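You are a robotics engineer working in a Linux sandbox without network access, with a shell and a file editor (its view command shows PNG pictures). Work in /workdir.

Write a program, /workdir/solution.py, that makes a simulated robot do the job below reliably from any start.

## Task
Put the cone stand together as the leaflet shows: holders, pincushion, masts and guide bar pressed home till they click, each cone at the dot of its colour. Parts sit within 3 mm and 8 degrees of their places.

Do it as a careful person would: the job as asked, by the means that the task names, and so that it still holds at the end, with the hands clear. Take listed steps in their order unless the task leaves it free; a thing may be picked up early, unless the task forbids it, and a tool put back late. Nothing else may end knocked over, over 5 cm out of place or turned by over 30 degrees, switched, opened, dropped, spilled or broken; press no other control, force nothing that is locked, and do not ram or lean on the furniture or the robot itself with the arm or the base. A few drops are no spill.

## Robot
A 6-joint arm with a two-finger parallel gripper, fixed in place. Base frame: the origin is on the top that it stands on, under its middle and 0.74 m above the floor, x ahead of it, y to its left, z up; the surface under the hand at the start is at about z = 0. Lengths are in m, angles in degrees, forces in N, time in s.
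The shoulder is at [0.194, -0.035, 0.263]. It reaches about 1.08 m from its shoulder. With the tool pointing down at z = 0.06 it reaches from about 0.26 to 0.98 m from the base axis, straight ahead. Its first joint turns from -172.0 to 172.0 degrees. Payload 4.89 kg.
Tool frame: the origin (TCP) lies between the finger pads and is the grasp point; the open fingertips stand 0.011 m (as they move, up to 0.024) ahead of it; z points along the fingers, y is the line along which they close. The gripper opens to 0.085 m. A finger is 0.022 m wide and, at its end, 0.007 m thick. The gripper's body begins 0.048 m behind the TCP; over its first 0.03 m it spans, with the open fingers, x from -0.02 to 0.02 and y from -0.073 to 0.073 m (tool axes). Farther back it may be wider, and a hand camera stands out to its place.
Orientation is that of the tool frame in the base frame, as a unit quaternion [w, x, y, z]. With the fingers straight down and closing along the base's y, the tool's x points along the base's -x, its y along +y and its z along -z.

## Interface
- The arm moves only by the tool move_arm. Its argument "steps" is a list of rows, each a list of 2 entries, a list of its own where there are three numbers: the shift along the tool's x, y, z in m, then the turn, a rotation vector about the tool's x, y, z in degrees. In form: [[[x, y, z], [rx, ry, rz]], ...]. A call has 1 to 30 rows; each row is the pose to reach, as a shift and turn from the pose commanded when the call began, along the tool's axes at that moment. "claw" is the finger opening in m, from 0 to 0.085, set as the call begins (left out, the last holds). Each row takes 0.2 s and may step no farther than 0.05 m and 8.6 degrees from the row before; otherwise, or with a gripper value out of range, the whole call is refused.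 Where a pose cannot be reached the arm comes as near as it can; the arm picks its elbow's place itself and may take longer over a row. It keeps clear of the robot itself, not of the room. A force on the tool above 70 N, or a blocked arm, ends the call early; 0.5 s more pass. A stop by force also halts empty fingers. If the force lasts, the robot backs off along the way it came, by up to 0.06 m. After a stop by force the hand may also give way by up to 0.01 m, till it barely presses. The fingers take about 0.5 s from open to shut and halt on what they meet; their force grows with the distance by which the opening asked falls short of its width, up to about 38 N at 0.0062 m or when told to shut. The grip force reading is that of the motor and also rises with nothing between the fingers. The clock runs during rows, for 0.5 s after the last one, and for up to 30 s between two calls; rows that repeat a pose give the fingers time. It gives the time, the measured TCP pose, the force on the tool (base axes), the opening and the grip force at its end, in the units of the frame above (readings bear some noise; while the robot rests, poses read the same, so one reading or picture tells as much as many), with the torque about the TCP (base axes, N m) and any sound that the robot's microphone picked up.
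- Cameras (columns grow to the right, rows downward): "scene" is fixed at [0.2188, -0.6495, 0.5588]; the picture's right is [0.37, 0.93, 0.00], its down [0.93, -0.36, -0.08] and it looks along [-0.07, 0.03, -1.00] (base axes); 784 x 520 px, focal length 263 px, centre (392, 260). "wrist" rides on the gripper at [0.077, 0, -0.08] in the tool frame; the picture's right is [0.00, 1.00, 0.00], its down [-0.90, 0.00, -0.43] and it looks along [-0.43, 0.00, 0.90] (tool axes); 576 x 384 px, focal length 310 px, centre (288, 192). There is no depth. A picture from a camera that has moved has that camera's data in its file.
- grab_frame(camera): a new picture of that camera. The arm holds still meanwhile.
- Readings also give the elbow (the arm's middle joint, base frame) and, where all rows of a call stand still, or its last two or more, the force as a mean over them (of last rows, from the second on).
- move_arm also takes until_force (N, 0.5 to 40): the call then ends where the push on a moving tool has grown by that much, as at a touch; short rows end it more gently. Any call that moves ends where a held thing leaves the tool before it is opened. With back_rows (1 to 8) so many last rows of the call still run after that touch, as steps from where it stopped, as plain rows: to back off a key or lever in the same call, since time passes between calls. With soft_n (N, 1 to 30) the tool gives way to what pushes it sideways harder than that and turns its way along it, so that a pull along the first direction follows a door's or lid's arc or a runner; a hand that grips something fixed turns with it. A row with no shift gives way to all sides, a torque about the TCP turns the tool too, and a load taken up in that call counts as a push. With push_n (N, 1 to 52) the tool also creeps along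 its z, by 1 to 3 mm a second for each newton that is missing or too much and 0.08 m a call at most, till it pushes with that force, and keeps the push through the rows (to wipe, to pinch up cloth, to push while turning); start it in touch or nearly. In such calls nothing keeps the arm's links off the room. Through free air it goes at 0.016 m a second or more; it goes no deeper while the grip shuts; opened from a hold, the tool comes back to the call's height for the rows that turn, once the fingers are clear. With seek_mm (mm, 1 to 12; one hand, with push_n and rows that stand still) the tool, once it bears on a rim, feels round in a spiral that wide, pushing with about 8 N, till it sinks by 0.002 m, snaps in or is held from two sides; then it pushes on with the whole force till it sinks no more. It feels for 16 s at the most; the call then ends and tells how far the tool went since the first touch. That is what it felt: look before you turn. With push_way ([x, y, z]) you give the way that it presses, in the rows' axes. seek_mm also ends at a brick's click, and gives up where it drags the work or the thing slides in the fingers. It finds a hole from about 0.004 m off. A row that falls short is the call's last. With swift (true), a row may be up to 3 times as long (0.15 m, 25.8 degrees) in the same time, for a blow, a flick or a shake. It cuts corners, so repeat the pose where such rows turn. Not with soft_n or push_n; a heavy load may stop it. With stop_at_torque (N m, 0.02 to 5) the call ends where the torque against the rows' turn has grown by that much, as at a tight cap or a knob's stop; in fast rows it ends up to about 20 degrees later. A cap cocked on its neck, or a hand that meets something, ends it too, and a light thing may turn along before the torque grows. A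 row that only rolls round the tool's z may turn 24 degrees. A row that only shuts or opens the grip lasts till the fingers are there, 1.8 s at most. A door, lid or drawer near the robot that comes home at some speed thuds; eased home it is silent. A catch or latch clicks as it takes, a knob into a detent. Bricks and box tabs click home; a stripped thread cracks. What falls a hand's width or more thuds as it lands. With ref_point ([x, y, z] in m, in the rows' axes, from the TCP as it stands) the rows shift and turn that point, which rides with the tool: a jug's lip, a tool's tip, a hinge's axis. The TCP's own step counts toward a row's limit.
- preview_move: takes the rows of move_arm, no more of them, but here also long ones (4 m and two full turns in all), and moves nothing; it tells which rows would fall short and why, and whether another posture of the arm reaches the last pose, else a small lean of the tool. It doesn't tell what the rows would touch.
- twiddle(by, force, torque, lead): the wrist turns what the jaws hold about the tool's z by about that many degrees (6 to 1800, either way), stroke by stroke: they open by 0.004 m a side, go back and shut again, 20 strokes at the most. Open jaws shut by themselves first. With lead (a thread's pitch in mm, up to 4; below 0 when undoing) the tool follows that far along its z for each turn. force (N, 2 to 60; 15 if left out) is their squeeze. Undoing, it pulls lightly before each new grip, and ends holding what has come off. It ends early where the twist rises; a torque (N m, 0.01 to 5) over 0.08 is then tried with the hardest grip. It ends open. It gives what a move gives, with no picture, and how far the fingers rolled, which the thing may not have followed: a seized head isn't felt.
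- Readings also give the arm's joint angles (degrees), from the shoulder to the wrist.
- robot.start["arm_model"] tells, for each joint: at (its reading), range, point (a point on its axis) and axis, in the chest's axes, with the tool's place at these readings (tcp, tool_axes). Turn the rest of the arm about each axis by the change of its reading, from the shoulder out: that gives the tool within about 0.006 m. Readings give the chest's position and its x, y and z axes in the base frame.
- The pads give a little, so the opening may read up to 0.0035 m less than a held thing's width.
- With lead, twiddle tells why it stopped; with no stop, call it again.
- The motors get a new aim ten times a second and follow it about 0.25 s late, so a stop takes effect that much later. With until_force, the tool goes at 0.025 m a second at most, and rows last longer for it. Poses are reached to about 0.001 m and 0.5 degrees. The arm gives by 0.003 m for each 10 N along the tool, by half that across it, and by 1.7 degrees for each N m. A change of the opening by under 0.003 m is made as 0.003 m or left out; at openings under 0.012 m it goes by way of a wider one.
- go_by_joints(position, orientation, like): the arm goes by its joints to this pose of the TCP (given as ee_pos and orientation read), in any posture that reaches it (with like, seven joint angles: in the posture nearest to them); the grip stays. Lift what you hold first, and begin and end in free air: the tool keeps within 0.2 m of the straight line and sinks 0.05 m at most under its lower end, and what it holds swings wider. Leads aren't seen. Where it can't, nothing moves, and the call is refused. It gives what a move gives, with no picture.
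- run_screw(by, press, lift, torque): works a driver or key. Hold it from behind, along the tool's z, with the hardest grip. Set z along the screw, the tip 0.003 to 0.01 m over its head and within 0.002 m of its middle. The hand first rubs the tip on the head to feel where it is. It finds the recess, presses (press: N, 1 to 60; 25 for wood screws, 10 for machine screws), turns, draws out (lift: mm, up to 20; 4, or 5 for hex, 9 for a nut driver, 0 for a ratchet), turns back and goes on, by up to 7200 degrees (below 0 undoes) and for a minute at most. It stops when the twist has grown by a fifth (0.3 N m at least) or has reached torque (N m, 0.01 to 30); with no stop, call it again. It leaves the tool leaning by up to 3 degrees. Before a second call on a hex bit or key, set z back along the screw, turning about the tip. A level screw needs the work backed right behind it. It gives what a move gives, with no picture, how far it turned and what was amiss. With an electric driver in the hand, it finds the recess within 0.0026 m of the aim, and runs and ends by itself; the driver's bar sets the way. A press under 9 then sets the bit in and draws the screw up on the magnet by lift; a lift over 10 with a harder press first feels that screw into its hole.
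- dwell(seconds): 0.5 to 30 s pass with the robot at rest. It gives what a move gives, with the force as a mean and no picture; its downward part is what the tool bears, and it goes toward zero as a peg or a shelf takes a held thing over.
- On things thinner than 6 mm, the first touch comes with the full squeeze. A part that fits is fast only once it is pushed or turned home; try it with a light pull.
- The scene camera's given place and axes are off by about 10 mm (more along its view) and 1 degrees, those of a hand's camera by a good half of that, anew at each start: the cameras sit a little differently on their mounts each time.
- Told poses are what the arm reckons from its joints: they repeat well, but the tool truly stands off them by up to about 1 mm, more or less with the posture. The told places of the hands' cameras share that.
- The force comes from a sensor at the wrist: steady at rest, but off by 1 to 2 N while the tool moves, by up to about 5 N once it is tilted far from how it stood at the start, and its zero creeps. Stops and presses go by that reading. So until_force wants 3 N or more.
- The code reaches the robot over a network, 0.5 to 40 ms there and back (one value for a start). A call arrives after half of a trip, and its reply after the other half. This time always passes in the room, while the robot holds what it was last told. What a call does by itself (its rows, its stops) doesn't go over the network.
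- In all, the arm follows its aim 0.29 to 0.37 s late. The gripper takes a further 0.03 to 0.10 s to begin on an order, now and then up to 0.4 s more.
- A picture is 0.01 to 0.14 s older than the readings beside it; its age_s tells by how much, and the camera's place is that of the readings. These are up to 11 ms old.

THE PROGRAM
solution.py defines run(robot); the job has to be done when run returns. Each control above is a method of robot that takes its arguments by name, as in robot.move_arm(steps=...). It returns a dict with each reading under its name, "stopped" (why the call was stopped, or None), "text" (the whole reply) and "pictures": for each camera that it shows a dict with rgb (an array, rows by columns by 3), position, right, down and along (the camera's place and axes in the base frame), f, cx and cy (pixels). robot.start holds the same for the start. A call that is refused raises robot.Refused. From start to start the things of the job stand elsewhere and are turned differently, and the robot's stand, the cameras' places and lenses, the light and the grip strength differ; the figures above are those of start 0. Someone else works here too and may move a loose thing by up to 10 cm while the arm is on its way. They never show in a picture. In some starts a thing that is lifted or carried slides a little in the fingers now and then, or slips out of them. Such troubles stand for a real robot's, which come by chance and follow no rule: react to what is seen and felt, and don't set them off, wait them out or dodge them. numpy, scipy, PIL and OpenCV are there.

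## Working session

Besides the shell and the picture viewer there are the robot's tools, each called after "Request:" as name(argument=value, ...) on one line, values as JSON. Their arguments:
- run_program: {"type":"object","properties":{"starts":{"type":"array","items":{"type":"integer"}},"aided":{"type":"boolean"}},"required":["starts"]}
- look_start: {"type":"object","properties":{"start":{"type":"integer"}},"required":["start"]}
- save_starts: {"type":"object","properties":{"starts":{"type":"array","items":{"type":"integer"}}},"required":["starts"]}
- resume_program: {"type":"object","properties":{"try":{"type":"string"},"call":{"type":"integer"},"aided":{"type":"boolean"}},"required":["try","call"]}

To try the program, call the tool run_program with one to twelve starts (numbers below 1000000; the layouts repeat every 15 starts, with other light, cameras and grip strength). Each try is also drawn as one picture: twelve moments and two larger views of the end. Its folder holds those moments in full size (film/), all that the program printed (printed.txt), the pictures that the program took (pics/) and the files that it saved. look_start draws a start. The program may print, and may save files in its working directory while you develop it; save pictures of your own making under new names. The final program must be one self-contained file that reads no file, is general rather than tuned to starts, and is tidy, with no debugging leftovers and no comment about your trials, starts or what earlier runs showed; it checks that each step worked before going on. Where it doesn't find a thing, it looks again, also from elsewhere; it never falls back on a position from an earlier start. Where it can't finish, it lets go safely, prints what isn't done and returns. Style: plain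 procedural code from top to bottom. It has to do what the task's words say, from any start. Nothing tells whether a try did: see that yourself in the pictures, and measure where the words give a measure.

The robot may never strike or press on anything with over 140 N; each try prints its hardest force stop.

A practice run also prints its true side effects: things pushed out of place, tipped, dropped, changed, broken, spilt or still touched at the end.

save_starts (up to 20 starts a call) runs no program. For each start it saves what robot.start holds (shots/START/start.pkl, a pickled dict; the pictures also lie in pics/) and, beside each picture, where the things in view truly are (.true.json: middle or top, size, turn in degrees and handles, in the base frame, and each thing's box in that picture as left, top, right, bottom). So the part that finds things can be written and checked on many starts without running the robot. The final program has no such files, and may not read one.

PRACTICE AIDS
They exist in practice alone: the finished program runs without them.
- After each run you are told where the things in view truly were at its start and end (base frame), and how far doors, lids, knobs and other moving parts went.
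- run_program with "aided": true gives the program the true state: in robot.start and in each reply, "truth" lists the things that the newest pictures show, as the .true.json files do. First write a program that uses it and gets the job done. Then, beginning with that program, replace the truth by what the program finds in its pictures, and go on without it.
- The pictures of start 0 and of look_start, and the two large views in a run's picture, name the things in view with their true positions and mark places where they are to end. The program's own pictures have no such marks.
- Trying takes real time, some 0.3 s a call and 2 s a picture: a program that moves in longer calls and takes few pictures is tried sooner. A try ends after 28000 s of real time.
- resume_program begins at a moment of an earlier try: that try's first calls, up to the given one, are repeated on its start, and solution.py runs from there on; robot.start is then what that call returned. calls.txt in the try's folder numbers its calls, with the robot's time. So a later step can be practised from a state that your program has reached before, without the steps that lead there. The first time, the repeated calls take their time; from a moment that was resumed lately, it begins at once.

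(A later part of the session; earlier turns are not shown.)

```bash
cd /workdir/dev; cat m1_geom.py m2_shapes.py m3_arm.py
```

```text
"""Put the cone stand together: holders, pincushion, cones, masts and guide bar."""
import functools
import itertools
import re

import cv2
import numpy as np
from scipy.spatial import ConvexHull
from scipy.spatial.transform import Rotation

UP = np.array([0., 0., 1.])
DOWN = np.diag([-1., 1., -1.])      # tool axes with the fingers straight down
S = {}                              # what is known of the robot and of the table


class Trouble(Exception):
    """A step did not work out; the caller may look again and try anew."""


# ---------------------------------------------------------------- small geometry

def unit(v):
    v = np.asarray(v, float)
    return v / np.maximum(np.linalg.norm(v, axis=-1, keepdims=True), 1e-12)


def turn(axis, degrees):
    """Rotation matrices about the x, y or z axis, for one angle or an array of them."""
    a = np.radians(np.asarray(degrees, float))
    i, j, k = {'x': (0, 1, 2), 'y': (1, 2, 0), 'z': (2, 0, 1)}[axis]
    R = np.zeros(a.shape + (3, 3))
    R[..., i, i] = 1
    R[..., j, j] = R[..., k, k] = np.cos(a)
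    R[..., k, j] = np.sin(a)
    R[..., j, k] = -np.sin(a)
    return R


def from_rotvec(v):
    return cv2.Rodrigues(np.asarray(v, float))[0]


def to_rotvec(R):
    return Rotation.from_matrix(R).as_rotvec()


def swing(a, b):
    """The shortest rotation that takes direction a to direction b."""
    axis = np.cross(a, b)
    if np.linalg.norm(axis) < 1e-9:
        axis = np.cross(a, [0.6, 0.8, 0.01]) * 1e-12
    return from_rotvec(axis / np.linalg.norm(axis) * np.arctan2(np.linalg.norm(axis), np.dot(a, b)))


def angle(a, b):
    return np.degrees(np.arccos(np.clip(np.dot(unit(a), unit(b)), -1, 1)))


def heading(v):
    return np.degrees(np.arctan2(v[1], v[0]))


def pose(p, R=np.eye(3)):
    """4 x 4 poses from places and rotation matrices (single ones or stacks)."""
    p, R = np.asarray(p, float), np.asarray(R, float)
    T = np.zeros(np.broadcast_shapes(p.shape[:-1], R.shape[:-2]) + (4, 4))
    T[..., :3, :3], T[..., :3, 3], T[..., 3, 3] = R, p, 1
    return T


def inverse(T):
    return np.linalg.inv(T)


def apply(T, points):
    return np.asarray(points, float) @ T[:3, :3].T + T[:3, 3]


def shifted(T, offset):
    return pose(T[..., :3, 3] + offset, T[..., :3, :3])


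def nudged(T, change):
    """T after a shift and a turn (six numbers) along its own axes."""
    return T @ pose(change[:3], from_rotvec(change[3:]))


# ---------------------------------------------------------------- the things' shapes
# A shape is a list of convex solids in the thing's own frame, whose origin is the middle of the face that it seats on:
# ('box', middle, size, colour) or ('round', (x, y), [(radius, height), ...], colour). Flat ones are marks and holes.

PLATE_TOP, PIN_TOP = 0.022, 0.084
PIN_X, PIN_Y, DOT_Y = (-0.1035, -0.0345, 0.0345, 0.1035), -0.022, -0.06
SLOT_SEAT, ROUND_SEAT = (0, 0.048, 0.038), (0.1, 0.044, 0.032)
CONE_COLOURS = ('red', 'yellow', 'green', 'blue')
TENON = ('box', (0, 0, -0.0065), (0.011, 0.005, 0.013), None)
SHAPES = {
    'holder': [('round', (0, 0), [(0.0171, 0), (0.0116, 0.044)], 'grey'),
               ('round', (0, 0), [(0.0025, 0.044)], 'dark')],
    'cone': [('round', (0, 0), [(0.026, 0.007), (0.0175, 0.0885)], 'thread'),
             ('round', (0, 0), [(0.0217, 0), (0.021, 0.007)], 'pale'),
             ('round', (0, 0), [(0.0124, 0.0885), (0.0114, 0.098)], 'pale'),
             ('round', (0, 0), [(0.0088, 0.098)], 'dark')],
    'pincushion': [('round', (0, 0), [(0.0176, 0.012), (0.0185, 0.016), (0.0174, 0.021), (0.0145, 0.026), (0.008, 0.0298), (0.002, 0.031)], 'pink'),
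                   ('round', (0, 0), [(0.019, 0), (0.019, 0.012)], 'brown'),
                   ('round', (0, 0), [(0.0047, -0.01), (0.0057, -0.008), (0.0057, 0)], 'brown')],
    'lower mast': [('box', (0, 0, 0.0425), (0.024, 0.018, 0.085), 'dark green'), TENON,
                   ('box', (0, 0, 0.085), (0.012, 0.0063, 0), 'dark')],
    'upper mast': [('box', (0, 0, 0.035), (0.021, 0.015, 0.07), 'pale'), TENON,
                   ('box', (0, 0, 0.07), (0.012, 0.0063, 0), 'dark')],
    'guide bar': [('box', (0, 0, 0.011), (0.027, 0.0175, 0.022), 'black'), TENON,
                  ('box', (0, 0, 0.0148), (0.2, 0.014, 0.0055), 'black')]
    + [('round', (x, 0), [(0.0046, 0.0185)], 'bright') for x in (-0.09, -0.035, 0.035, 0.09)],
    'base': [('box', (0, 0, 0.013), (0.29, 0.145, 0.018), 'white'),
             ('box', (0, 0.048, 0.03), (0.028, 0.022, 0.016), None),
             ('round', ROUND_SEAT[:2], [(0.0155, PLATE_TOP), (0.0155, ROUND_SEAT[2])], None)]
    + [('round', (x, PIN_Y), [(0.002, PLATE_TOP), (0.002, PIN_TOP)], None) for x in PIN_X]
    + [('round', (x, DOT_Y), [(0.006, PLATE_TOP)], 'dark') for x in PIN_X]
    + [('box', SLOT_SEAT, (0.012, 0.0063, 0), 'dark'), ('round', ROUND_SEAT[:2], [(0.0064, ROUND_SEAT[2])], 'dark')],
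    'cone board': [('box', (0, 0, 0.0045), (0.21, 0.27, 0.009), 'wood')],
    'mast board': [('box', (0, 0, 0.0095), (0.21, 0.27, 0.019), 'wood')],
    'leaflet': [('box', (0, 0, 0), (0.42, 0.297, 0.002), 'pale')],
    'robot stand': [('box', (0.015, -0.04, 0.085), (0.275, 0.345, 0.032), None),
                    ('round', (0, 0), [(0.11, 0), (0.11, 0.08)], None),
                    ('round', (0.06, 0), [(0.07, 0.1), (0.07, 0.33)], None),
                    ('round', (-0.085, -0.17), [(0.035, 0.1), (0.035, 1.0)], None)],
}
MARKS = ('dark', 'bright')
PARTS = ('holder', 'pincushion', 'cone', 'lower mast', 'upper mast', 'guide bar')
# How each shape may rest, as (tilt about its x axis, tilt about its y axis).
RESTS = {'holder': [(0, 0), (0, 84), (0, 98), (0, 112), (0, 180)], 'cone': [(0, 0), (0, 96)],
         'pincushion': [(0, 0), (0, 37), (0, 90), (0, 120), (0, 155)],
         'lower mast': [(0, 0), (90, 0), (0, 90)], 'upper mast': [(0, 0), (90, 0), (0, 90)],
         'guide bar': [(0, 0), (45, 0), (90, 0), (180, 0)],
         'base': [(0, 0)], 'cone board': [(0, 0)], 'mast board': [(0, 0)], 'leaflet': [(63, 0)]}
# The rests in which a part may be put down on the bare mat.
STEADY = {'holder': [(0, 0), (0, 98)], 'cone': [(0, 0), (0, 96)], 'pincushion': [(0, 37), (0, 120)],
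          'lower mast': [(90, 0)], 'upper mast': [(90, 0)], 'guide bar': [(45, 0), (90, 0), (180, 0)]}


def corners(solid):
    """Points whose convex hull is the solid."""
    form, at, size, _ = solid
    if form == 'box':
        return np.array(list(itertools.product((-0.5, 0.5), repeat=3))) * size + at
    around = turn('z', np.arange(0, 360, 10))[:, :, 0]
    return np.vstack([around * radius + [at[0], at[1], height] for radius, height in size])


@functools.cache
def hulls(shape):
    """Each solid's corners, bounding planes (none for a mark) and colour."""
    return [(corners(solid), None if solid[3] in MARKS else np.unique(ConvexHull(corners(solid)).equations.round(7), axis=0), solid[3])
            for solid in SHAPES[shape]]


@functools.cache
def bounds(shape):
    """All corners of a shape, their middle and the radius of the ball that holds them."""
    points = np.vstack([hull[0] for hull in hulls(shape)])
    centre = (points.min(0) + points.max(0)) / 2
    return points, centre, np.linalg.norm(points - centre, axis=1).max()


def middle(thing):
    return apply(thing['T'], bounds(thing['shape'])[1])


def is_round(shape):
    return SHAPES[shape][0][0] == 'round'


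def resting(shape, R):
    """The pose in which the shape, turned by R, touches the table with its middle over the origin."""
    points, centre, _ = bounds(shape)
    return pose([*-(R @ centre)[:2], -(points @ R[2]).min()], R)


def solid_distance(solid, local):
    form, at, size, _ = solid
    if form == 'box':
        over = np.abs(local - at) - np.array(size) / 2
    else:
        radius, height = np.array(size).T
        side = np.hypot(local[..., 0] - at[0], local[..., 1] - at[1]) - np.interp(local[..., 2], height, radius)
        over = np.stack([side, np.maximum(height[0] - local[..., 2], local[..., 2] - height[-1])], -1)
    return np.linalg.norm(np.maximum(over, 0), axis=-1) + np.minimum(over.max(-1), 0)


def distance_to(thing, points):
    """Distance from points to a thing; below zero inside it."""
    local = (points - thing['T'][:3, 3]) @ thing['T'][:3, :3]
    return np.min([solid_distance(solid, local) for solid in SHAPES[thing['shape']] if solid[3] not in MARKS], 0)


@functools.cache
def skin(shape, spacing=0.012):
    """Points spread over a shape's surface."""
    points = []
    for form, at, size, _ in SHAPES[shape]:
        if form == 'box':
            axes = [np.linspace(-0.5, 0.5, int(s / spacing) + 2) for s in size]
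            grid = np.stack(np.meshgrid(*axes), -1).reshape(-1, 3)
            points.append(grid[np.abs(grid).max(1) > 0.499] * size + at)
        else:
            radius, height = np.array(size).T
            around = turn('z', np.arange(0, 360, 30))[:, :, 0]
            for h in np.linspace(height[0], height[-1], int(np.ptp(height) / spacing) + 2):
                points.append(around * np.interp(h, height, radius) + [at[0], at[1], h])
    return np.vstack(points)


def others(*skip):
    """The things whose places are known, but for these."""
    return [thing for thing in S['things'] if thing['T'] is not None and not any(thing is one for one in skip)]


def inside_table(points):
    """How far points lie inside the table's edge."""
    return -(points[..., :2] @ S['table'][:, :2].T + S['table'][:, 2]).max(-1)


# ---------------------------------------------------------------- the arm and the room it needs

SHOULDER = np.array([0.06, 0, 0.263])
UPPER_ARM, FOREARM, SIDE_STEP, WRIST_LINK, HAND_LENGTH = 0.425, 0.392, 0.134, 0.1, 0.242
JOINT_RANGE = np.array([[-165, 165], [-90, 108], [12, 157], [-60, 268], [14, 166], [-170, 170]])
OPEN, EMPTY = 0.085, 0.0015     # finger openings
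OVERHANG = 0.065                # how far the hand freely reaches past the table's edge; what stands beyond is unknown


def joints(T):
    """Joint angles for tool poses, in the posture that the arm starts in; NaN where out of reach."""
    w = T[..., :3, 3] - HAND_LENGTH * T[..., :3, 2] - SHOULDER
    with np.errstate(invalid='ignore'):
        out = np.sqrt(w[..., 0] ** 2 + w[..., 1] ** 2 - SIDE_STEP ** 2)
        pan = np.arctan2(w[..., 1], w[..., 0]) - np.arctan2(SIDE_STEP, out)
        M = turn('z', -np.degrees(pan)) @ T[..., :3, :3] @ DOWN
        pitch = np.arctan2(M[..., 0, 2], M[..., 2, 2])
        x, z = out - WRIST_LINK * np.cos(pitch), w[..., 2] + WRIST_LINK * np.sin(pitch)
        elbow = np.arccos((x * x + z * z - UPPER_ARM ** 2 - FOREARM ** 2) / (2 * UPPER_ARM * FOREARM))
        lift = np.arctan2(x, z) - np.arctan2(FOREARM * np.sin(elbow), UPPER_ARM + FOREARM * np.cos(elbow))
        return np.degrees(np.stack([pan, lift, elbow, lift + elbow - pitch, np.arccos(np.clip(-M[..., 1, 2], -1, 1)),
                                    -np.arctan2(M[..., 1, 0], M[..., 1, 1])], -1))


def tool_axes(q):
    pitch = q[..., 1] + q[..., 2] - q[..., 3]
    return turn('z', q[..., 0]) @ turn('y', pitch) @ turn('x', 90 - q[..., 4]) @ turn('z', -q[..., 5]) @ DOWN


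def in_reach(T, spare=0):
    q = joints(T)
    return ((q > JOINT_RANGE[:, 0] + spare) & (q < JOINT_RANGE[:, 1] - spare * np.array([1, 1, 0.1, 1, 1, 1]))).all(-1)


def effort(T):
    """How far the joints have to turn to get to these poses, in full turns."""
    return np.nan_to_num(np.abs(joints(T) - joints(S['at'])).sum(-1) / 360, nan=1)


def fingertip(opening):
    """How far the fingertips stand ahead of the TCP at this opening."""
    return np.sqrt(0.0571 ** 2 - (opening / 2 - 0.005) ** 2) - 0.0327


def hand_balls(opening):
    """Balls (x, y, z, radius) in the tool frame that fill the fingers, the gripper, its camera and the wrist."""
    tip, y = fingertip(opening), opening / 2
    half = [(x, y + 0.0035, tip - 0.0035 - back, 0.0035) for x in (-0.0075, 0, 0.0075) for back in np.linspace(0, 0.03, 6)]
    half += [(x, y + out, tip, 0) for x in (-0.011, 0.011) for out in (0, 0.007)]
    half += [(x, y + 0.004 + r, tip - back, r) for x in (-0.005, 0.005) for back, r in ((0.014, 0.005), (0.024, 0.007), (0.036, 0.009))]
    crank = 0.68 - 9.4 * opening
    joint, knuckle = np.array([y + 0.024, tip - 0.05]), [0.0306 + 0.0317 * np.cos(crank), 0.0317 * np.sin(crank) - 0.0835]
    half += [(x, *(joint + (knuckle - joint) * share), 0.01) for x in (-0.004, 0.004) for share in np.linspace(0, 1, 5)]
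    half += [(x, y + 0.008, tip - 0.047, 0.008) for x in (-0.012, 0.012)] + [(0, side, -0.068, 0.021) for side in (0.01, 0.03)]
    balls = half + [(x, -y, z, r) for x, y, z, r in half]
    balls += [(0, 0, z, 0.042) for z in (-0.112, -0.14, -0.17, -0.2, -0.23, -0.26)]
    lens = S['mount'][:3, 3]
    balls += [(lens[0] + 0.006, 0, lens[2] - 0.015, 0.027), (0.055, 0, -0.11, 0.015), (-0.04, 0, -0.108, 0.029)]
    return np.array(balls)


def placed_points(T, points):
    return points @ T[:, :3, :3].transpose(0, 2, 1) + T[:, None, :3, 3]


def distance_to_rod(points, start, end):
    along = (end - start)[..., None, :]
    offset = points - start[..., None, :]
    share = ((offset * along).sum(-1) / (along ** 2).sum(-1)).clip(0, 1)
    return np.linalg.norm(offset - share[..., None] * along, axis=-1)


def clearance(T, opening, skip=(), load=None):
    """The least gap that hand, arm and a load (points in the tool frame) keep at each pose; -1 where the arm cannot go.

    The fingers' gaps to the table and the boards count double, since those are well known."""
    T = T.reshape(-1, 4, 4)
    result = np.full(len(T), -1.)
    good = in_reach(T)
    T = T[good]
    q = joints(T)
    plane = turn('z', q[:, 0])
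    side, upper = plane[:, :, 1], (plane @ turn('y', q[:, 1]))[:, :, 2]
    link = (plane @ turn('y', q[:, 1] + q[:, 2] - q[:, 3]))[:, :, 0]

    balls = hand_balls(opening) if load is None else np.vstack([hand_balls(opening), np.c_[load, np.zeros(len(load))]])
    hand, radii = placed_points(T, balls[:, :3]), balls[:, 3]
    root = SHOULDER + 0.138 * side
    own_gap = np.min([(distance_to_rod(hand, start, end) - radii).min(1) - thickness for start, end, thickness in (
        (root - 0.1 * side, root + 0.02 * side, 0.097), (root, root + 0.4 * upper, 0.078), (SHOULDER - 0.1 * UP, SHOULDER + 0.02 * UP, 0.088))], 0)
    gap = (inside_table(hand) + OVERHANG - radii).min(1)
    gap = np.maximum(gap, 0.01 + 0.12 * gap)        # where nothing else will do, it goes a little farther

    second = T[:, :3, 3] - HAND_LENGTH * T[:, :3, 2] - WRIST_LINK * link
    first, elbow = second - 0.127 * side, SHOULDER + UPPER_ARM * upper + 0.007 * side
    arm = [second + link * s for s in (-0.02, 0.02, 0.06)] + [first + side * s for s in (-0.02, 0.02, 0.06, 0.095)]
    arm += [first + (elbow - first) * s for s in np.linspace(0.1, 1, 10)] + [root + upper * s for s in np.linspace(0.15, 0.42, 6)]
    middles, radii = np.concatenate([hand, np.stack(arm, 1)], 1), np.r_[radii, np.full(len(arm), 0.049)]
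    double = np.broadcast_to(1 + (radii < 0.012), middles.shape[:2])
    gaps = double * (middles[..., 2] - radii)
    for thing in others(*skip):
        near = np.linalg.norm(middles - middle(thing), axis=-1) - radii < bounds(thing['shape'])[2] + 0.05
        weight = double[near] if 'board' in thing['shape'] else 1
        gaps[near] = np.minimum(gaps[near], weight * (distance_to(thing, middles[near]) - np.broadcast_to(radii, near.shape)[near]))
    result[good] = np.where(own_gap > 0, np.minimum(gap, gaps.min(1)), -1)
    return result


# ---------------------------------------------------------------- moving

def note(reply):
    """Keep a reply's readings, and the sounds of parts that snap home or pop out."""
    w, x, y, z = reply['orientation']
    S['at'] = pose(reply['ee_pos'], Rotation.from_quat([x, y, z, w]).as_matrix())
    S['width'] = reply['grip_width']
    heard = ' '.join(re.findall('heard: (.*)', reply.get('text', '')))
    S['sounds'] += re.findall('snap|pop', heard.replace('click', 'snap'))
    return reply


def send(way, **options):
    """Go through these poses, a row for each. Gives why the robot stopped early, if it did."""
    rows = [[T[:3, 3].tolist(), np.degrees(to_rotvec(T[:3, :3])).tolist()] for T in inverse(S['at']) @ np.array(way)]
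    try:
        reply = note(S['robot'].move_arm(steps=rows, **options))
    except S['robot'].Refused as refusal:
        raise Trouble(f'a move was refused: {refusal}')
    if S['held'] and S['width'] < EMPTY:
        raise Trouble(f"the {S['held']['name']} slipped out of the fingers")
    return reply['stopped'] or ('out of reach' if 'out of reach' in reply['text'] else None)


def stay(rows=3, **options):
    return send([S['at']] * rows, **options)


def line(start, end, shares):
    """Poses at these shares of the way from start to end: the TCP goes straight and the wrist's joints turn evenly."""
    q0, q1 = joints(start), joints(end)
    shares = np.asarray(shares)[:, None]
    turning = to_rotvec(start[:3, :3].T @ end[:3, :3])
    if np.isfinite([q0, q1]).all() and (np.linalg.norm(turning) > 0.2 or abs(q1[5] - q0[5]) > 90):
        axes = tool_axes(q0 + (q1 - q0) * shares)
    else:
        axes = start[:3, :3] @ Rotation.from_rotvec(turning * shares).as_matrix()
    return pose(start[:3, 3] + (end[:3, 3] - start[:3, 3]) * shares, axes)


def full_rows(start, end):
    """How many rows at full speed the way from start to end takes."""
    axes = line(start, end, np.linspace(0, 1, 21))[:, :3, :3]
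    fastest = np.degrees(np.linalg.norm(to_rotvec(axes[:-1].transpose(0, 2, 1) @ axes[1:]), axis=1)).max()
    return max(np.linalg.norm(end[:3, 3] - start[:3, 3]) / 0.04, fastest * 20 / 8)


def glide(*corners):
    """Go from corner to corner, starting and stopping softly at each."""
    calls, start = [[]], S['at']
    for corner in corners:
        pieces = int(full_rows(start, corner) / 18) + 1
        for end in line(start, corner, np.arange(1, pieces + 1) / pieces):
            span = full_rows(start, end)
            rows = min(int(max(1.57 * span, 4.6 * np.sqrt(span))) + 1, 30)
            if len(calls[-1]) + rows > 30:
                calls.append([])
            calls[-1] += list(line(start, end, (1 - np.cos(np.pi * np.arange(1, rows + 1) / rows)) / 2))
            start = end
    for way in calls:
        why = send(way)
        if why:
            raise Trouble(f'the arm was stopped: {why}')


def feel(end, force, step=0.005):
    """Go slowly and straight toward a pose, till a touch. Gives how far short of it the tool stopped."""
    rows = int(np.linalg.norm(end[:3, 3] - S['at'][:3, 3]) / step) + 1
    send(line(S['at'], end, np.linspace(0, 1, min(rows, 30) + 1)[1:]), until_force=force)
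    return np.linalg.norm(end[:3, 3] - S['at'][:3, 3])


def backed(T, distance):
    """Tool poses drawn back along the fingers."""
    return shifted(T, -distance * T[..., :3, 2])


def load_points():
    held = S['held']
    return apply(held['grip'], skin(held['shape'])) if held else None


def routes(start, end):
    """Ways from start to end as lists of corners, the shortest first."""
    yield [end]
    mid = (start[:3, 3] + end[:3, 3]) / 2 - SHOULDER
    outward = unit(mid * [1, 1, 0])
    # close to the robot's stand, the way begins or ends with a step away from it
    steps = [[T] + [shifted(T, 0.06 * turn('z', a)[:, 0]) for a in (0, -90, 90) if np.linalg.norm(T[:2, 3]) < 0.35] for T in (start, end)]
    for first, last in itertools.product(*steps):
        for height in (0.16, 0.2, 0.25, 0.31, 0.38):
            a, b = (shifted(T, UP * max(height - T[2, 3], 0)) for T in (first, last))
            ways = [[a, b]]
            for reach in (0.55, 0.42, 0.68):
                via = pose(SHOULDER * [1, 1, 0] + outward * reach + UP * height, line(start, end, [0.5])[0, :3, :3])
                # near the robot or the edge of its reach there is no room to turn: get away first, and turn in the open
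                turned = [pose(via[:3, 3], T[:3, :3]) for T in (start, end)]
                ways += [[via], [a, via, b], [a, via], [via, b], [a, *turned, b], turned, [backed(first, 0.06), *turned, backed(last, 0.06)]]
            yield from ([first, *way, last, end] for way in ways)


def free_way(end):
    """The corners of a way to a pose through free air, above anything loose that may stand there; None if there is none."""
    start, skip, load = S['at'], [S['held']], load_points()
    ends = clearance(np.array([start, end]), S['width'], skip, load)
    lowest = np.array([[0, 0, 0.025]]) if load is None else load
    for margin, floor in ((0.025, 0.125), (0.012, 0.115), (0.005, 0)):
        for corners in routes(start, end):
            legs = [(a, b) for a, b in zip([start] + corners, corners) if not np.allclose(a, b)] or [(start, end)]
            if not in_reach(np.array(corners)).all():
                continue
            fine = np.concatenate([line(a, b, np.linspace(0, 1, int(2.5 * full_rows(a, b)) + 2)[1:]) for a, b in legs])
            away = [np.linalg.norm(fine[:, :3, 3] - T[:3, 3], axis=1) for T in (start, end)]
            aside = np.min([np.linalg.norm(fine[:, :2, 3] - T[:2, 3], axis=1) for T in (start, end)], 0)
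            if (placed_points(fine, lowest)[..., 2].min(1) < floor)[aside > 0.05].any():
                continue
            gaps = clearance(fine, S['width'], skip, load)
            needed = np.minimum(margin, np.minimum(max(ends[0], -0.1) - 0.002 + away[0] / 6, ends[1] - 0.002 + away[1] / 6))
            if ((gaps >= needed) | (gaps == -1) & (ends[0] == -1) & (away[0] < 0.03)).all():
                return [b for _, b in legs]
    return None


def visit(end):
    """Go to a pose if there is a free way to it."""
    way = free_way(end)
    if way:
        glide(*way)
    return bool(way)


def travel(end):
    if not visit(end):
        raise Trouble('there is no free way')
```

```bash
cd /workdir/dev; cat m4_vision.py m5_look.py
```

```text
# ---------------------------------------------------------------- pictures
# A pixel's hue is its warmth, its red against green and its lightness, on a log scale and counted from the table mat's.
# A colour is one or more boxes of such hues.

HUE = np.array([[0.55, 0.28, -0.83], [0.83, -1.38, 0.55], [1 / 3, 1 / 3, 1 / 3]], np.float32)
COLOURS = {'mat': [((-0.08, 0.04), (-0.04, 0.04), (-0.8, 0.35))],
           'wood': [((0.28, 0.5), (0.14, 0.25), (-0.8, 0.7))],
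           'brown': [((0.3, 0.75), (0.29, 0.5), (-1.2, 0.3)), ((0.25, 0.7), (0.2, 0.5), (-1.3, -0.4))],
           'grey': [((-0.15, 0.06), (0.17, 0.28), (-1.0, 0.33))],
           'white': [((0, 0.13), (0.15, 0.26), (0.2, 1.2))],
           'pale': [((0.03, 0.22), (0.16, 0.27), (-0.35, 1.2))],
           'black': [((-0.25, 0.05), (0.17, 0.3), (-2, 0.3)), ((-0.25, 0.22), (0.17, 0.3), (-2, -0.7))],
           'red': [((0.36, 0.75), (0.85, 1.4), (-1.6, -0.2))],
           'yellow': [((0.8, 1.5), (-0.5, -0.1), (-1.2, 0.5))],
           'green': [((-0.2, 0.15), (-0.8, -0.42), (-1.5, -0.1))],
           'blue': [((-0.95, -0.45), (0.15, 0.42), (-1.5, 0))],
           'pink': [((0.1, 0.31), (0.75, 1.1), (-0.9, 0.45))],
           'dark green': [((-0.2, 0.3), (-0.3, -0.11), (-1.2, 0.5)), ((-0.05, 0.33), (-0.3, 0.06), (-1.2, -0.45))]}


def hue_of(rgb):
    hue = np.log(rgb + 4) @ HUE.T - S['mat']
    hue[..., 0] += 0.2 * np.minimum(hue[..., 2] + 0.1, 0)       # shade is warmer than light
    return hue


def likeness(hue, colour):
    """How well hues fit a colour, from 0 to 1."""
    best = 0
    for box in COLOURS[colour]:
        off = sum((np.maximum(np.maximum(low - hue[..., k], hue[..., k] - high), 0) / soft) ** 2
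                  for k, ((low, high), soft) in enumerate(zip(box, (0.06, 0.05, 0.15))))
        best = np.maximum(best, np.exp(-off))
    return best


def mat_hue(views):
    """The hue of the green mat, which fills much of these views, as their camera renders it."""
    hues = np.vstack([(np.log(cv2.GaussianBlur(view['rgb'], (0, 0), 1.5)[::5, ::5] + 4) @ HUE.T).reshape(-1, 3) for view in views])
    inside = (hues[:, 1] < -0.1) & (hues[:, 2] > 3.7)
    for _ in range(4):
        if not inside.any():
            raise Trouble('the table is not in sight')
        inside = (np.abs(hues - np.median(hues[inside], 0)) < [0.08, 0.06, 0.6]).all(1)
    return np.median(hues[inside], 0)


def colour_map(view, colour):
    """The likeness of a view's pixels to a colour; NaN where the fingers hide the view."""
    if colour not in view['maps']:
        like = likeness(hue_of(cv2.GaussianBlur(view['rgb'], (0, 0), 0.8)), colour)
        view['maps'][colour] = np.where(view['clear'], like, np.nan).astype(np.float16)
    return view['maps'][colour]


def camera_pose(picture):
    """The camera's pose as told: x to the picture's right, y down, z along its view."""
    axes = np.array([picture['right'], picture['down'], picture['along']], float).T
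    return pose(picture['position'], Rotation.from_matrix(axes).as_matrix())


def camera(view):
    return view['tool'] @ S['mount']


def pixels(view, seen):
    """Where points, given in the camera's axes, fall in the picture."""
    return seen[..., :2] / np.maximum(seen[..., 2:], 1e-3) * view['f'] + view['centre']


def project(view, points):
    return pixels(view, apply(inverse(camera(view)), points))


def pick_pixels(image, uv, outside):
    u, v = np.moveaxis(np.rint(uv).astype(int), -1, 0)
    height, width = image.shape
    return np.where((u > 1) & (v > 1) & (u < width - 2) & (v < height - 2), image[v.clip(0, height - 1), u.clip(0, width - 1)], outside)


def clear_of_fingers(view, opening):
    """The pixels of a picture of the hand's camera that the fingers leave free."""
    clear = np.ones(view['rgb'].shape[:2], np.uint8)
    tip, y = fingertip(opening), opening / 2

    def rim(half_width, inner, outer, z):
        return list(itertools.product((-half_width, half_width), (inner, outer), [z]))

    pad = rim(0.011, y - 0.0005, y + 0.008, tip) + rim(0.011, y - 0.0005, y + 0.008, tip - 0.038)
    finger = rim(0.008, y + 0.005, y + 0.015, tip - 0.014) + rim(0.014, y + 0.003, y + 0.024, tip - 0.036)
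    links = rim(0.018, y + 0.003, y + 0.02, tip - 0.04) + rim(0.018, 0.008, 0.072, -0.062)
    for side, points in itertools.product((1, -1), (pad, finger, links)):
        uv = pixels(view, apply(inverse(S['mount']), np.array(points) * [1, side, 1]))
        cv2.fillConvexPoly(clear, cv2.convexHull(np.rint(uv).astype(np.int32)), 0)
    return cv2.erode(clear, np.ones((5, 5) if S['calibrated'] else (25, 25), np.uint8)) > 0


def as_view(picture, opening=None):
    """A picture with the tool's pose that it was taken from; no opening is given where it shows no fingers."""
    view = dict(rgb=np.asarray(picture['rgb'], np.float32), f=picture['f'], centre=np.array([picture['cx'], picture['cy']]) - 0.5,
                tool=camera_pose(picture) @ inverse(S['told mount']), maps={})
    view['clear'] = np.ones(view['rgb'].shape[:2], bool) if opening is None else clear_of_fingers(view, opening)
    return view


def behind(eye, points, shape, T, but=None):
    """Which points a shape hides from the eye; its solid number `but` does not count."""
    hidden = np.zeros(len(points), bool)
    _, centre, radius = bounds(shape)
    eye, points = apply(inverse(T), eye), apply(inverse(T), points)
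    rays = points - eye
    if not len(points) or np.linalg.norm(np.cross(unit(rays), centre - eye), axis=1).min() > radius:
        return hidden
    for k, (_, planes, _) in enumerate(hulls(shape)):
        if planes is not None and k != but:
            rate = rays @ planes[:, :3].T + 1e-12
            share = -(planes[:, :3] @ eye + planes[:, 3]) / rate
            enter, leave = np.where(rate < 0, share, 0).max(1), np.where(rate > 0, share, 9).min(1)
            hidden |= (enter < leave) & ((1 - enter) * np.linalg.norm(rays, axis=1) > 0.001)
    return hidden


def in_sight(view, points, thing=None):
    """Which points lie in the picture, hidden neither by the fingers nor by another thing."""
    seen = pick_pixels(view['clear'], project(view, points), False)
    for other in others(thing):
        if 'board' not in other['shape'] and not (other['shape'] == 'base' and points[:, 2].min() < 0.05):
            seen[seen] = ~behind(camera(view)[:3, 3], points[seen], other['shape'], other['T'])
    return seen


def outline(view, thing, T, wanted, most=120):
    """For each wanted solid of a thing at pose T: its colour, and points and outward normals along its edge in the view."""
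    to_camera = inverse(camera(view)) @ T
    eye = inverse(to_camera)[:3, 3]
    for number, (points, _, colour) in enumerate(hulls(thing['shape'])):
        seen = apply(to_camera, points)
        if colour is None or ('marks' if colour in MARKS else 'solids') not in wanted or seen[:, 2].min() < 0.02:
            continue
        uv = pixels(view, seen)
        ring = cv2.convexHull(uv.astype(np.float32), returnPoints=False)[:, 0]
        ring = np.r_[ring, ring[0]]
        along = np.r_[0, np.cumsum(np.linalg.norm(np.diff(uv[ring], axis=0), axis=1))]
        count = int(np.clip(along[-1] / (2 if colour in MARKS else 4), 4, most))
        at = (np.arange(count) + 0.5) * along[-1] / count
        k = np.clip(np.searchsorted(along, at) - 1, 0, len(ring) - 2)
        share = ((at - along[k]) / (along[k + 1] - along[k] + 1e-9))[:, None]
        edge = points[ring[k]] * (1 - share) + points[ring[k + 1]] * share
        normals = unit(uv[ring[k + 1]] - uv[ring[k]])[:, ::-1] * [1, -1]
        free = ~behind(eye, edge, thing['shape'], np.eye(4), number)
        if free.any():
            yield thing.get('colour') if colour == 'thread' else colour, edge[free], normals[free]


def edges(view, thing, reach, wanted):
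    """Look across a thing's outline, this many pixels each way, for its edge in the picture.

    Gives the outline's points and normals, the pixels of the edge, how sure each is, and how far off it lies."""
    found = [np.zeros((0, 9))]
    for colour, points, normals in outline(view, thing, thing['T'], wanted):
        seen = in_sight(view, apply(thing['T'], points), thing)
        points, normals = points[seen], normals[seen]
        if not len(points):
            continue
        uv = project(view, apply(thing['T'], points))
        steps = np.arange(-2 * reach - 4, 2 * reach + 5) / 2
        across = uv[:, None] + normals[:, None] * steps[:, None]
        along = (normals[:, ::-1] * [1, -1])[:, None]
        rgb = sum(cv2.remap(view['rgb'], (across + along * s).astype(np.float32), None, cv2.INTER_LINEAR, borderMode=cv2.BORDER_REPLICATE)
                  for s in (-1, 0, 1)) / 3
        slope = np.linalg.norm(rgb[:, 6:-2] - rgb[:, 2:-6], axis=2)
        inner, outer = rgb[:, :-8], rgb[:, 8:]
        if colour in MARKS:
            change = np.log((outer.min(2) + 10) / (inner.min(2) + 10)) * (2 if colour == 'dark' else -2)
        else:
            change = likeness(hue_of(inner), colour) - 0.7 * likeness(hue_of(outer), colour)
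        sure = change.clip(0.05, 1) * np.minimum(slope / (0.12 * (inner + outer).mean(2) + 8), 1) * pick_pixels(view['clear'], across[:, 4:-4], 0)
        peak = (slope[:, 1:-1] >= slope[:, :-2]) & (slope[:, 1:-1] > slope[:, 2:])
        k = (peak * (sure * slope ** 0.3 * np.exp(-0.7 * (steps[4:-4] / reach) ** 2))[:, 1:-1]).argmax(1) + 1
        rows = np.arange(len(k))
        before, top, after = slope[rows, k - 1], slope[rows, k], slope[rows, k + 1]
        off = steps[4:-4][k] + 0.25 * ((after - before) / np.maximum(2 * top - before - after, 1e-3)).clip(-1, 1)
        found.append(np.c_[points, normals, uv + normals * off[:, None], sure[rows, k] * peak[rows, k - 1], off])
    found = np.vstack(found)
    return found[:, :3], found[:, 3:5], found[:, 5:7], found[:, 7], found[:, 8]


def support(thing, views, wanted=('solids', 'marks')):
    """The share of a thing's outline that the views bear out; what is hidden counts a little against it."""
    sure, off = np.concatenate([edges(view, thing, 3, wanted)[3:] for view in views], 1)
    whole = sum(len(points) for view in views for _, points, _ in outline(view, thing, thing['T'], wanted))
    return (sure * np.exp(-(off / 1.5) ** 2)).sum() / (0.7 * len(sure) + 0.3 * whole + 10)


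def fit(thing, views, reaches, slack, axes=np.eye(3), wanted=('solids', 'marks')):
    """Move a thing till its outline lies on the edges in the views.

    slack tells how far it may be off: shifts in mm, then turns in degrees, along the axes. Six more numbers free the camera's mount too."""
    slack = np.array(slack) * np.resize(np.repeat([0.001, np.pi / 180], 3), len(slack))
    frame, mount = pose(middle(thing), axes), S['mount']
    local = inverse(frame) @ thing['T']
    x = np.zeros(len(slack))

    def poses(x):
        return nudged(frame, x[:6]) @ local, nudged(mount, x[6:]) if len(x) > 6 else mount

    def misfit(x):
        T, lens = poses(x)
        return np.concatenate([((pixels(view, apply(inverse(view['tool'] @ lens) @ T, points)) - uv) * normals).sum(1)
                               for view, (points, normals, uv, _, _) in zip(views, found)])

    for reach in reaches:
        found = [edges(view, thing, reach, wanted) for view in views]
        sure = np.concatenate([f[3] for f in found])
        slopes = np.stack([misfit(x + 1e-5 * e) - misfit(x) for e in np.eye(len(x))], 1) / 1e-5
        for _ in range(4):
            miss = misfit(x)
            weighted = slopes * (0.2 * sure / (1 + (miss * 3.5 / reach) ** 2) ** 2)[:, None]
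            x = x - np.linalg.solve(weighted.T @ slopes + np.diag(slack ** -2.), weighted.T @ miss + x / slack ** 2)
        thing['T'], S['mount'] = poses(x)


def grain_of(shape):
    """The step of a search for this shape."""
    return 0.012 if shape not in PARTS else 0.005 if shape == 'cone' else 0.003


def grid(low, high, step):
    return np.stack(np.meshgrid(np.arange(low[0], high[0] + 1e-6, step), np.arange(low[1], high[1] + 1e-6, step), [0.]), -1)[:, :, 0]


def covered(view, things, spread):
    """The pixels of a view that these things cover, and a rim around them."""
    mask = np.zeros(view['clear'].shape, np.uint8)
    for thing in things:
        for points, planes, _ in hulls(thing['shape']):
            seen = apply(inverse(camera(view)) @ thing['T'], points)
            if planes is not None and seen[:, 2].min() > 0.02:
                cv2.fillConvexPoly(mask, cv2.convexHull(np.rint(pixels(view, seen)).astype(np.int32)), 1)
    return cv2.dilate(mask, np.ones((spread, spread), np.uint8)) > 0


def likely_spots(thing, views, count, near=None, radius=1.3):
    """Places where the views agree on a patch of the thing's colour and about its size."""
    shape = thing['shape']
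    colours = [thing.get('colour') or SHAPES[shape][0][3]] + ['brown'] * (shape == 'pincushion')
    step = 1.5 * grain_of(shape)
    width = np.sort(np.ptp(hulls(shape)[0][0], axis=0))[1]
    margin = 0.05 + width / 2
    low, high = (S['table box'] if near is None else near[:2] + [[-radius], [radius]]) + [[-margin], [margin]]
    spots = grid(low, high, step)
    heights = {round(apply(resting(shape, turn('x', a) @ turn('y', b)), bounds(shape)[1])[2], 2) for a, b in RESTS[shape]}
    known = [other for other in others(thing) if 'board' not in other['shape'] and (other['shape'] != 'base' or near is None)]
    maps = [np.where(covered(view, known, 3), np.nan, np.max([colour_map(view, c) for c in colours], 0)) for view in views]
    peaks = []
    for height in heights:
        points = spots + UP * (height + 0.006 * (shape in PARTS))
        like = np.array([pick_pixels(image, project(view, points), np.nan) for view, image in zip(views, maps)], np.float32)
        votes = np.nansum(like, 0) / (np.isfinite(like).sum(0) + 0.4).astype(np.float32)
        votes = cv2.GaussianBlur(votes, (0, 0), 0.25 * width / step) - 0.8 * cv2.GaussianBlur(votes, (0, 0), (1.2 * width + 0.01) / step)
        top = (votes == cv2.dilate(votes, np.ones((5, 5)))) & (votes > 0.04) & (inside_table(points) > -margin)
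        peaks += list(zip(votes[top], points[top]))
    chosen = []
    for _, point in sorted(peaks, key=lambda peak: -peak[0]):
        taken = any(distance_to(other, point) < 0.002 for other in others(thing) if (other['shape'] in PARTS) == (shape in PARTS))
        too_far = near is not None and np.linalg.norm(point[:2] - near[:2]) > radius
        if not taken and not too_far and all(np.linalg.norm(point[:2] - p[:2]) > 3 * grain_of(shape) for p in chosen):
            chosen.append(point)
        if len(chosen) == count:
            break
    return chosen


def guesses(thing, views, spot):
    """Try the thing's rests in all headings around a spot; the best of each rest as (score, pose)."""
    shape = thing['shape']
    grain, radius = grain_of(shape), bounds(shape)[2]
    span = grain * (3 if shape in PARTS else 12 if shape == 'leaflet' else 5)
    around = grid([-span, -span], [span, span], grain).reshape(-1, 3)
    shifts = np.vstack([around + UP * lift for lift in ((0, 0.008, 0.02) if shape in PARTS else [0])])
    best = []
    for about_x, about_y in RESTS[shape]:
        upright = about_x % 180 == 0 and about_y % 180 == 0
        sweep = 1 if upright and is_round(shape) else 180 if upright else 360
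        tried = []
        for yaw in np.arange(0, sweep, np.degrees(1.8 * grain / radius)):
            T = shifted(resting(shape, turn('z', yaw) @ turn('x', about_x) @ turn('y', about_y)), spot * [1, 1, 0])
            total, count = np.zeros(len(shifts)), np.zeros(len(shifts))
            for view in views:
                to_camera = inverse(camera(view))
                for colour, points, normals in outline(view, thing, T, ['solids'], 28):
                    seen = apply(to_camera @ T, points) + (shifts @ to_camera[:3, :3].T)[:, None]
                    uv, probe = pixels(view, seen), normals * grain * view['f'] / seen[..., 2:]
                    like = colour_map(view, colour)
                    step = pick_pixels(like, uv - probe, np.nan).astype(np.float32) - pick_pixels(like, uv + probe, np.nan)
                    weight = 0.4 if colour == 'pale' and shape == 'cone' else 1
                    total, count = total + weight * np.nansum(step, 1), count + weight * np.isfinite(step).sum(1)
            score = total / (count + (12 if shape in PARTS else 80))
            tried.append((score.max(), yaw, shifted(T, shifts[score.argmax()])))
        tried.sort(key=lambda t: -t[0])
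        best += tried[:1] + [t for t in tried if abs((t[1] - tried[0][1] + 180) % 360 - 180) > 60][:1]
    return [(score, T) for score, _, T in best]


def tilt_of(T):
    return angle(T[:3, 2], UP)


def settle(thing, views, reaches=(8, 5, 3, 2)):
    """Fit a thing that rests on the table; one that is nearly upright is taken to be upright."""
    if thing['shape'] in PARTS:
        fit(thing, views, reaches, [10, 10, 4, 8, 8, 15])
        if tilt_of(thing['T']) > 5:
            return
        frame = pose(middle(thing))
        thing['T'] = frame @ pose([0, 0, 0], swing(thing['T'][:3, 2], UP)) @ inverse(frame) @ thing['T']
        fit(thing, views, reaches[-2:], [5, 5, 3, 0.01, 0.01, 10])
    else:
        fit(thing, views, reaches, [20, 20, 0.1, 0.01, 0.01, 8], wanted=['solids'])


def locate(thing, views, near=None, radius=1.3, count=4):
    """Search the views for a thing, anywhere on the table or near a place. Sets its best pose and gives that pose's support."""
    tried, last = [], thing['T']
    for spot in likely_spots(thing, views, count, near, radius):
        good = [view for view in views if thing['shape'] not in PARTS or in_sight(view, spot[None], thing)[0]]
        good = sorted(good, key=lambda view: np.linalg.norm(camera(view)[:3, 3] - spot))[:4 if thing['shape'] in PARTS else 9]
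        if good:
            tried += [(score, T, good) for score, T in guesses(thing, good, spot)]
    tried.sort(key=lambda t: -t[0])
    tried = [t for t in tried[:6] if t[0] > 0.55 * tried[0][0]]
    if last is not None and thing['shape'] in PARTS:
        tried.append((0, last, views))
    best = (0.3 if thing['shape'] in PARTS else 0.1, None)
    for score, T, good in tried:
        thing['T'] = T
        settle(thing, good, (6, 4, 3, 2) if thing['shape'] in PARTS else (14, 10, 8))
        merit = support(thing, good) if thing['shape'] in PARTS else score
        if merit > best[0] and not any(distance_to(other, middle(thing)) < 0 for other in others(thing)):
            best = (merit, thing['T'])
    thing['T'] = best[1]
    return 0 if best[1] is None else best[0]


# ---------------------------------------------------------------- looking around

def look():
    """A new view from the hand's camera, in which a held part counts as hiding what is behind it."""
    view = as_view(S['robot'].grab_frame(camera='wrist')['pictures']['wrist'], S['width'])
    if S['held']:
        view['clear'] &= ~covered(view, [dict(S['held'], T=view['tool'] @ S['held']['grip'])], 21)
    return view


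def named(name):
    return next(thing for thing in S['things'] if thing['name'] == name)


def loose_parts():
    return [thing for thing in S['things'] if thing['shape'] in PARTS and 'seat' not in thing and thing is not S['held']]


def note_table(views):
    """Take the table to be what the mat spans in these views, and in earlier ones."""
    spots = grid([-1.3, -1.3], [1.3, 1.3], 0.01)
    like = np.array([pick_pixels(colour_map(view, 'mat'), project(view, spots), np.nan) for view in views], np.float32)
    votes = np.nansum(like, 0) / (np.isfinite(like).sum(0) + 0.01)
    mat = cv2.morphologyEx((votes > 0.5).astype(np.uint8), cv2.MORPH_OPEN, np.ones((2, 2), np.uint8))
    count, labels, stats, _ = cv2.connectedComponentsWithStats(cv2.dilate(mat, np.ones((5, 5), np.uint8)))
    if count < 2:
        raise Trouble('the table is not in sight')
    points = spots[(labels == 1 + stats[1:, cv2.CC_STAT_AREA].argmax()) & (mat > 0)][:, :2]
    S['table'], S['table box'] = ConvexHull(points).equations, np.array([points.min(0), points.max(0)])


def view_pose(target, azimuth, elevation, distance):
    """Tool poses from which the hand's camera looks at the target, along this azimuth and this far down."""
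    R = turn('z', azimuth) @ turn('y', elevation + angle(S['mount'][:3, 2], UP) - 90) @ DOWN
    offset = S['mount'][:3, 3] + S['mount'][:3, 2] * distance[:, None]
    return pose(target - (R @ offset[..., None])[..., 0], R)


def would_see(T, points, thing=None):
    """Which points the hand's camera would show with the tool at T."""
    return in_sight(dict(S['first view'], tool=T), points, thing)


def survey(near=None, radius=1.3, most=10):
    """Take pictures from above till each place on the table, or near a point on it, is in two or three of them."""
    spots = grid(*(S['table box'] + [[-0.04], [0.04]]), 0.04).reshape(-1, 3) + 0.03 * UP
    spots = spots[(inside_table(spots) > -0.05) & (distance_to(named('robot stand'), spots) > 0.02)]
    if near is not None:
        spots = spots[np.argsort(np.linalg.norm(spots - near, axis=1))[:int(np.pi * (radius / 0.04) ** 2)]]
    rng = S['rng']
    T = view_pose(spots[rng.integers(len(spots), size=700)], rng.uniform(0, 360, 700), rng.uniform(60, 85, 700), np.full(700, 0.45))
    T[:, 2, 3] = 0.36 if near is None else 0.28
    T = T[(clearance(T, S['width'], [S['held']], load_points()) > 0.03) & in_reach(T, 8)][:150]
    lens = (T @ S['mount'])[:, :3, 3]
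    seen = np.array([would_see(t, spots) for t in T]).reshape(len(T), -1) * (np.linalg.norm(spots - lens[:, None], axis=2) < 0.62)
    chosen, count = [], np.zeros(len(spots))
    while len(chosen) < min(most, len(T)) and (len(chosen) < 3 or (count < 2)[seen.any(0)].mean() > 0.02):
        fresh = np.min([np.linalg.norm(lens - lens[k], axis=1) for k in chosen] + [np.full(len(T), 0.15)], 0)
        chosen.append(np.argmax(seen @ 0.3 ** count * fresh))
        count += seen[chosen[-1]]
    views = []
    while chosen:
        k = min(chosen, key=lambda k: effort(T[k]))
        chosen.remove(k)
        if visit(T[k]):
            views.append(look())
    if not views:
        raise Trouble('there is no place to look from')
    return views


def close_views(target, points, thing, count, distance):
    """Take pictures of a thing's points from near by, each from another side."""
    azimuth, elevation, far = np.array(list(itertools.product(np.arange(0, 360, 20) + S['rng'].uniform(0, 20), (82, 66, 52), (1, 1.25, 1.6)))).T
    T = view_pose(target, azimuth, elevation, far * distance)
    good = (clearance(T, S['width'], [S['held']], load_points()) > 0.02) & in_reach(T, 6)
    T, far = T[good], far[good]
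    merit = np.array([would_see(t, points, thing).mean() for t in T]) - 0.3 * far
    rays = unit((T @ S['mount'])[:, :3, 3] - target)
    views, apart, turned = [], np.full(len(T), 45.), np.full(len(T), 90.)
    while len(views) < count and (merit > -1).any():
        k = np.argmax(merit + apart / 60 + (count > 2) * turned / 200 - 0.15 * effort(T))
        merit[k] = -9
        if visit(T[k]):
            views.append(look())
            apart = np.minimum(apart, np.degrees(np.arccos((rays @ rays[k]).clip(-1, 1))))
            turned = np.minimum(turned, np.degrees(np.arccos((T[:, :3, 0] @ T[k, :3, 0]).clip(-1, 1))))
    if not views:
        raise Trouble('there is no place to look from')
    return views


def base_marks():
    return np.array([(x, DOT_Y, PLATE_TOP) for x in PIN_X] + [SLOT_SEAT, ROUND_SEAT])


def move_with_base():
    for thing in S['things']:
        if 'seat' in thing:
            thing['T'] = named('base')['T'] @ thing['seat']


def measure_base(views):
    """Find the base in these views, then measure it from near by. The first time this also gives the camera's true place."""
    base, last = named('base'), named('base')['T']
    for thing in S['things']:
        if 'seat' in thing:
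            thing['T'] = None
    found = locate(base, views) > 0.2
    if not found:
        base['T'] = last
    elif last is not None and base['T'][:3, 0] @ last[:3, 0] < 0:
        base['T'] = base['T'] @ pose([0, 0, 0], turn('z', 180))
    if base['T'] is not None:
        move_with_base()
    if not found:
        raise Trouble('the base is not in sight')
    both_ways = np.vstack([base_marks(), base_marks() * [-1, -1, 1]]) + 0.002 * UP
    close = close_views(apply(base['T'], PLATE_TOP * UP), apply(base['T'], both_ways), base, 3 if S['calibrated'] else 6, 0.25)
    mount = [] if S['calibrated'] else [8, 8, 8, 1, 1, 1]
    fit(base, views + close, (25, 16, 10, 6, 4), [20, 20, 2, 0.01, 0.01, 8] + mount, wanted=['solids'])
    either = [dict(base, T=base['T'] @ pose([0, 0, 0], turn('z', flip))) for flip in (0, 180)]
    base['T'] = None
    base['T'] = max(either, key=lambda guess: support(guess, close, ['marks']))['T']
    move_with_base()
    fit(base, close, (5, 3, 2, 2), [5, 5, 1, 0.01, 0.01, 2] + mount, wanted=['marks'])
    move_with_base()
    if support(base, close, ['marks']) < 0.35:
        raise Trouble('the marks on the base were not made out')
    return close


def dot_colours(views):
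    """The colours of the base's dots, in the order of the pins."""
    base, hues = named('base'), []
    for dot in apply(base['T'], base_marks()[:4]):
        places = [(view, np.rint(project(view, dot)).astype(int)) for view in views if in_sight(view, dot[None], base)[0]]
        if not places:
            raise Trouble('a dot on the base was not seen')
        hues.append(np.median([hue_of(view['rgb'][v - 1:v + 2, u - 1:u + 2].mean((0, 1))) for view, (u, v) in places], 0))

    def agreement(hue, colour):
        white = np.mean(COLOURS['white'][0], 1)
        return unit((hue - white)[:2]) @ unit((np.mean(COLOURS[colour][0], 1) - white)[:2])

    return max(itertools.permutations(CONE_COLOURS), key=lambda order: sum(map(agreement, hues, order)))


def learn_table(scene):
    """Find the table, the leaflet, the base, the parts and their boards."""
    S['mat'] = mat_hue([scene])
    note_table([scene])
    views = survey()
    S['mat'] = mat_hue(views)
    note_table(views)
    leaflet = named('leaflet')
    if not locate(leaflet, views):
        views += survey()
        locate(leaflet, views)
    close = measure_base(views)
    S['dots'], S['calibrated'] = dot_colours(close), True
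    for view in views + close + [S['first view']]:
        view.update(clear=clear_of_fingers(view, OPEN), maps={})
    note_table(views + close)
    if leaflet['T'] is not None:
        settle(leaflet, views, (14, 10, 6))
    for thing in loose_parts():
        locate(thing, views + close)
    boards = [thing for thing in S['things'] if thing['name'] == 'board' and locate(thing, views)]
    masts = [middle(thing) for thing in others() if thing['shape'] in ('lower mast', 'upper mast', 'guide bar')]
    if boards and masts:
        board = min(boards, key=lambda board: np.linalg.norm(middle(board) - np.median(masts, 0)))
        board['shape'] = 'mast board'
        settle(board, views, (10, 6, 4))


def refresh(views, place):
    """Bring the loose parts around a place up to date with new views."""
    for thing in loose_parts():
        last = thing['T']
        if last is None:
            locate(thing, views, place, 0.15, 2)
            continue
        centre = middle(thing)
        good = [view for view in views if in_sight(view, centre[None], thing)[0]]
        if len(good) > 1 and np.linalg.norm(centre - place) < 0.18 and not locate(thing, good, centre, 0.02, 1):
            if not locate(thing, views, centre, 0.13, 2):
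                thing['T'] = last


def views_of(part):
    set_fingers(OPEN)
    return close_views(middle(part), apply(part['T'], skin(part['shape'], 0.02)), part, 2, 0.25 if part['shape'] == 'guide bar' else 0.2)


def study(part):
    """Measure a loose part and its neighbours from near by; search for it where it has gone."""
    for radius in (0, 0.16, 0.3, 1.3, 1.3):
        if radius:
            views = survey(part.get('seen') if radius < 1 else None, radius, 4 if radius < 1 else 10)
            part['T'] = None
            for thing in sorted(loose_parts(), key=lambda thing: thing['T'] is None):
                if thing['T'] is None:
                    locate(thing, views, part.get('seen') if radius < 1 else None, radius + 0.05, 6)
        if part['T'] is None:
            continue
        part['seen'] = middle(part)
        views = views_of(part)
        refresh(views, part['seen'])
        if locate(part, views, middle(part), 0.02, 2) > 0.4 and np.linalg.norm(middle(part) - part['seen']) < 0.03:
            return
        if part['T'] is not None and np.linalg.norm(middle(part) - part['seen']) >= 0.03:
            raise Trouble(f"the {part['name']} has been moved")
    raise Trouble(f"the {part['name']} cannot be found")
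```

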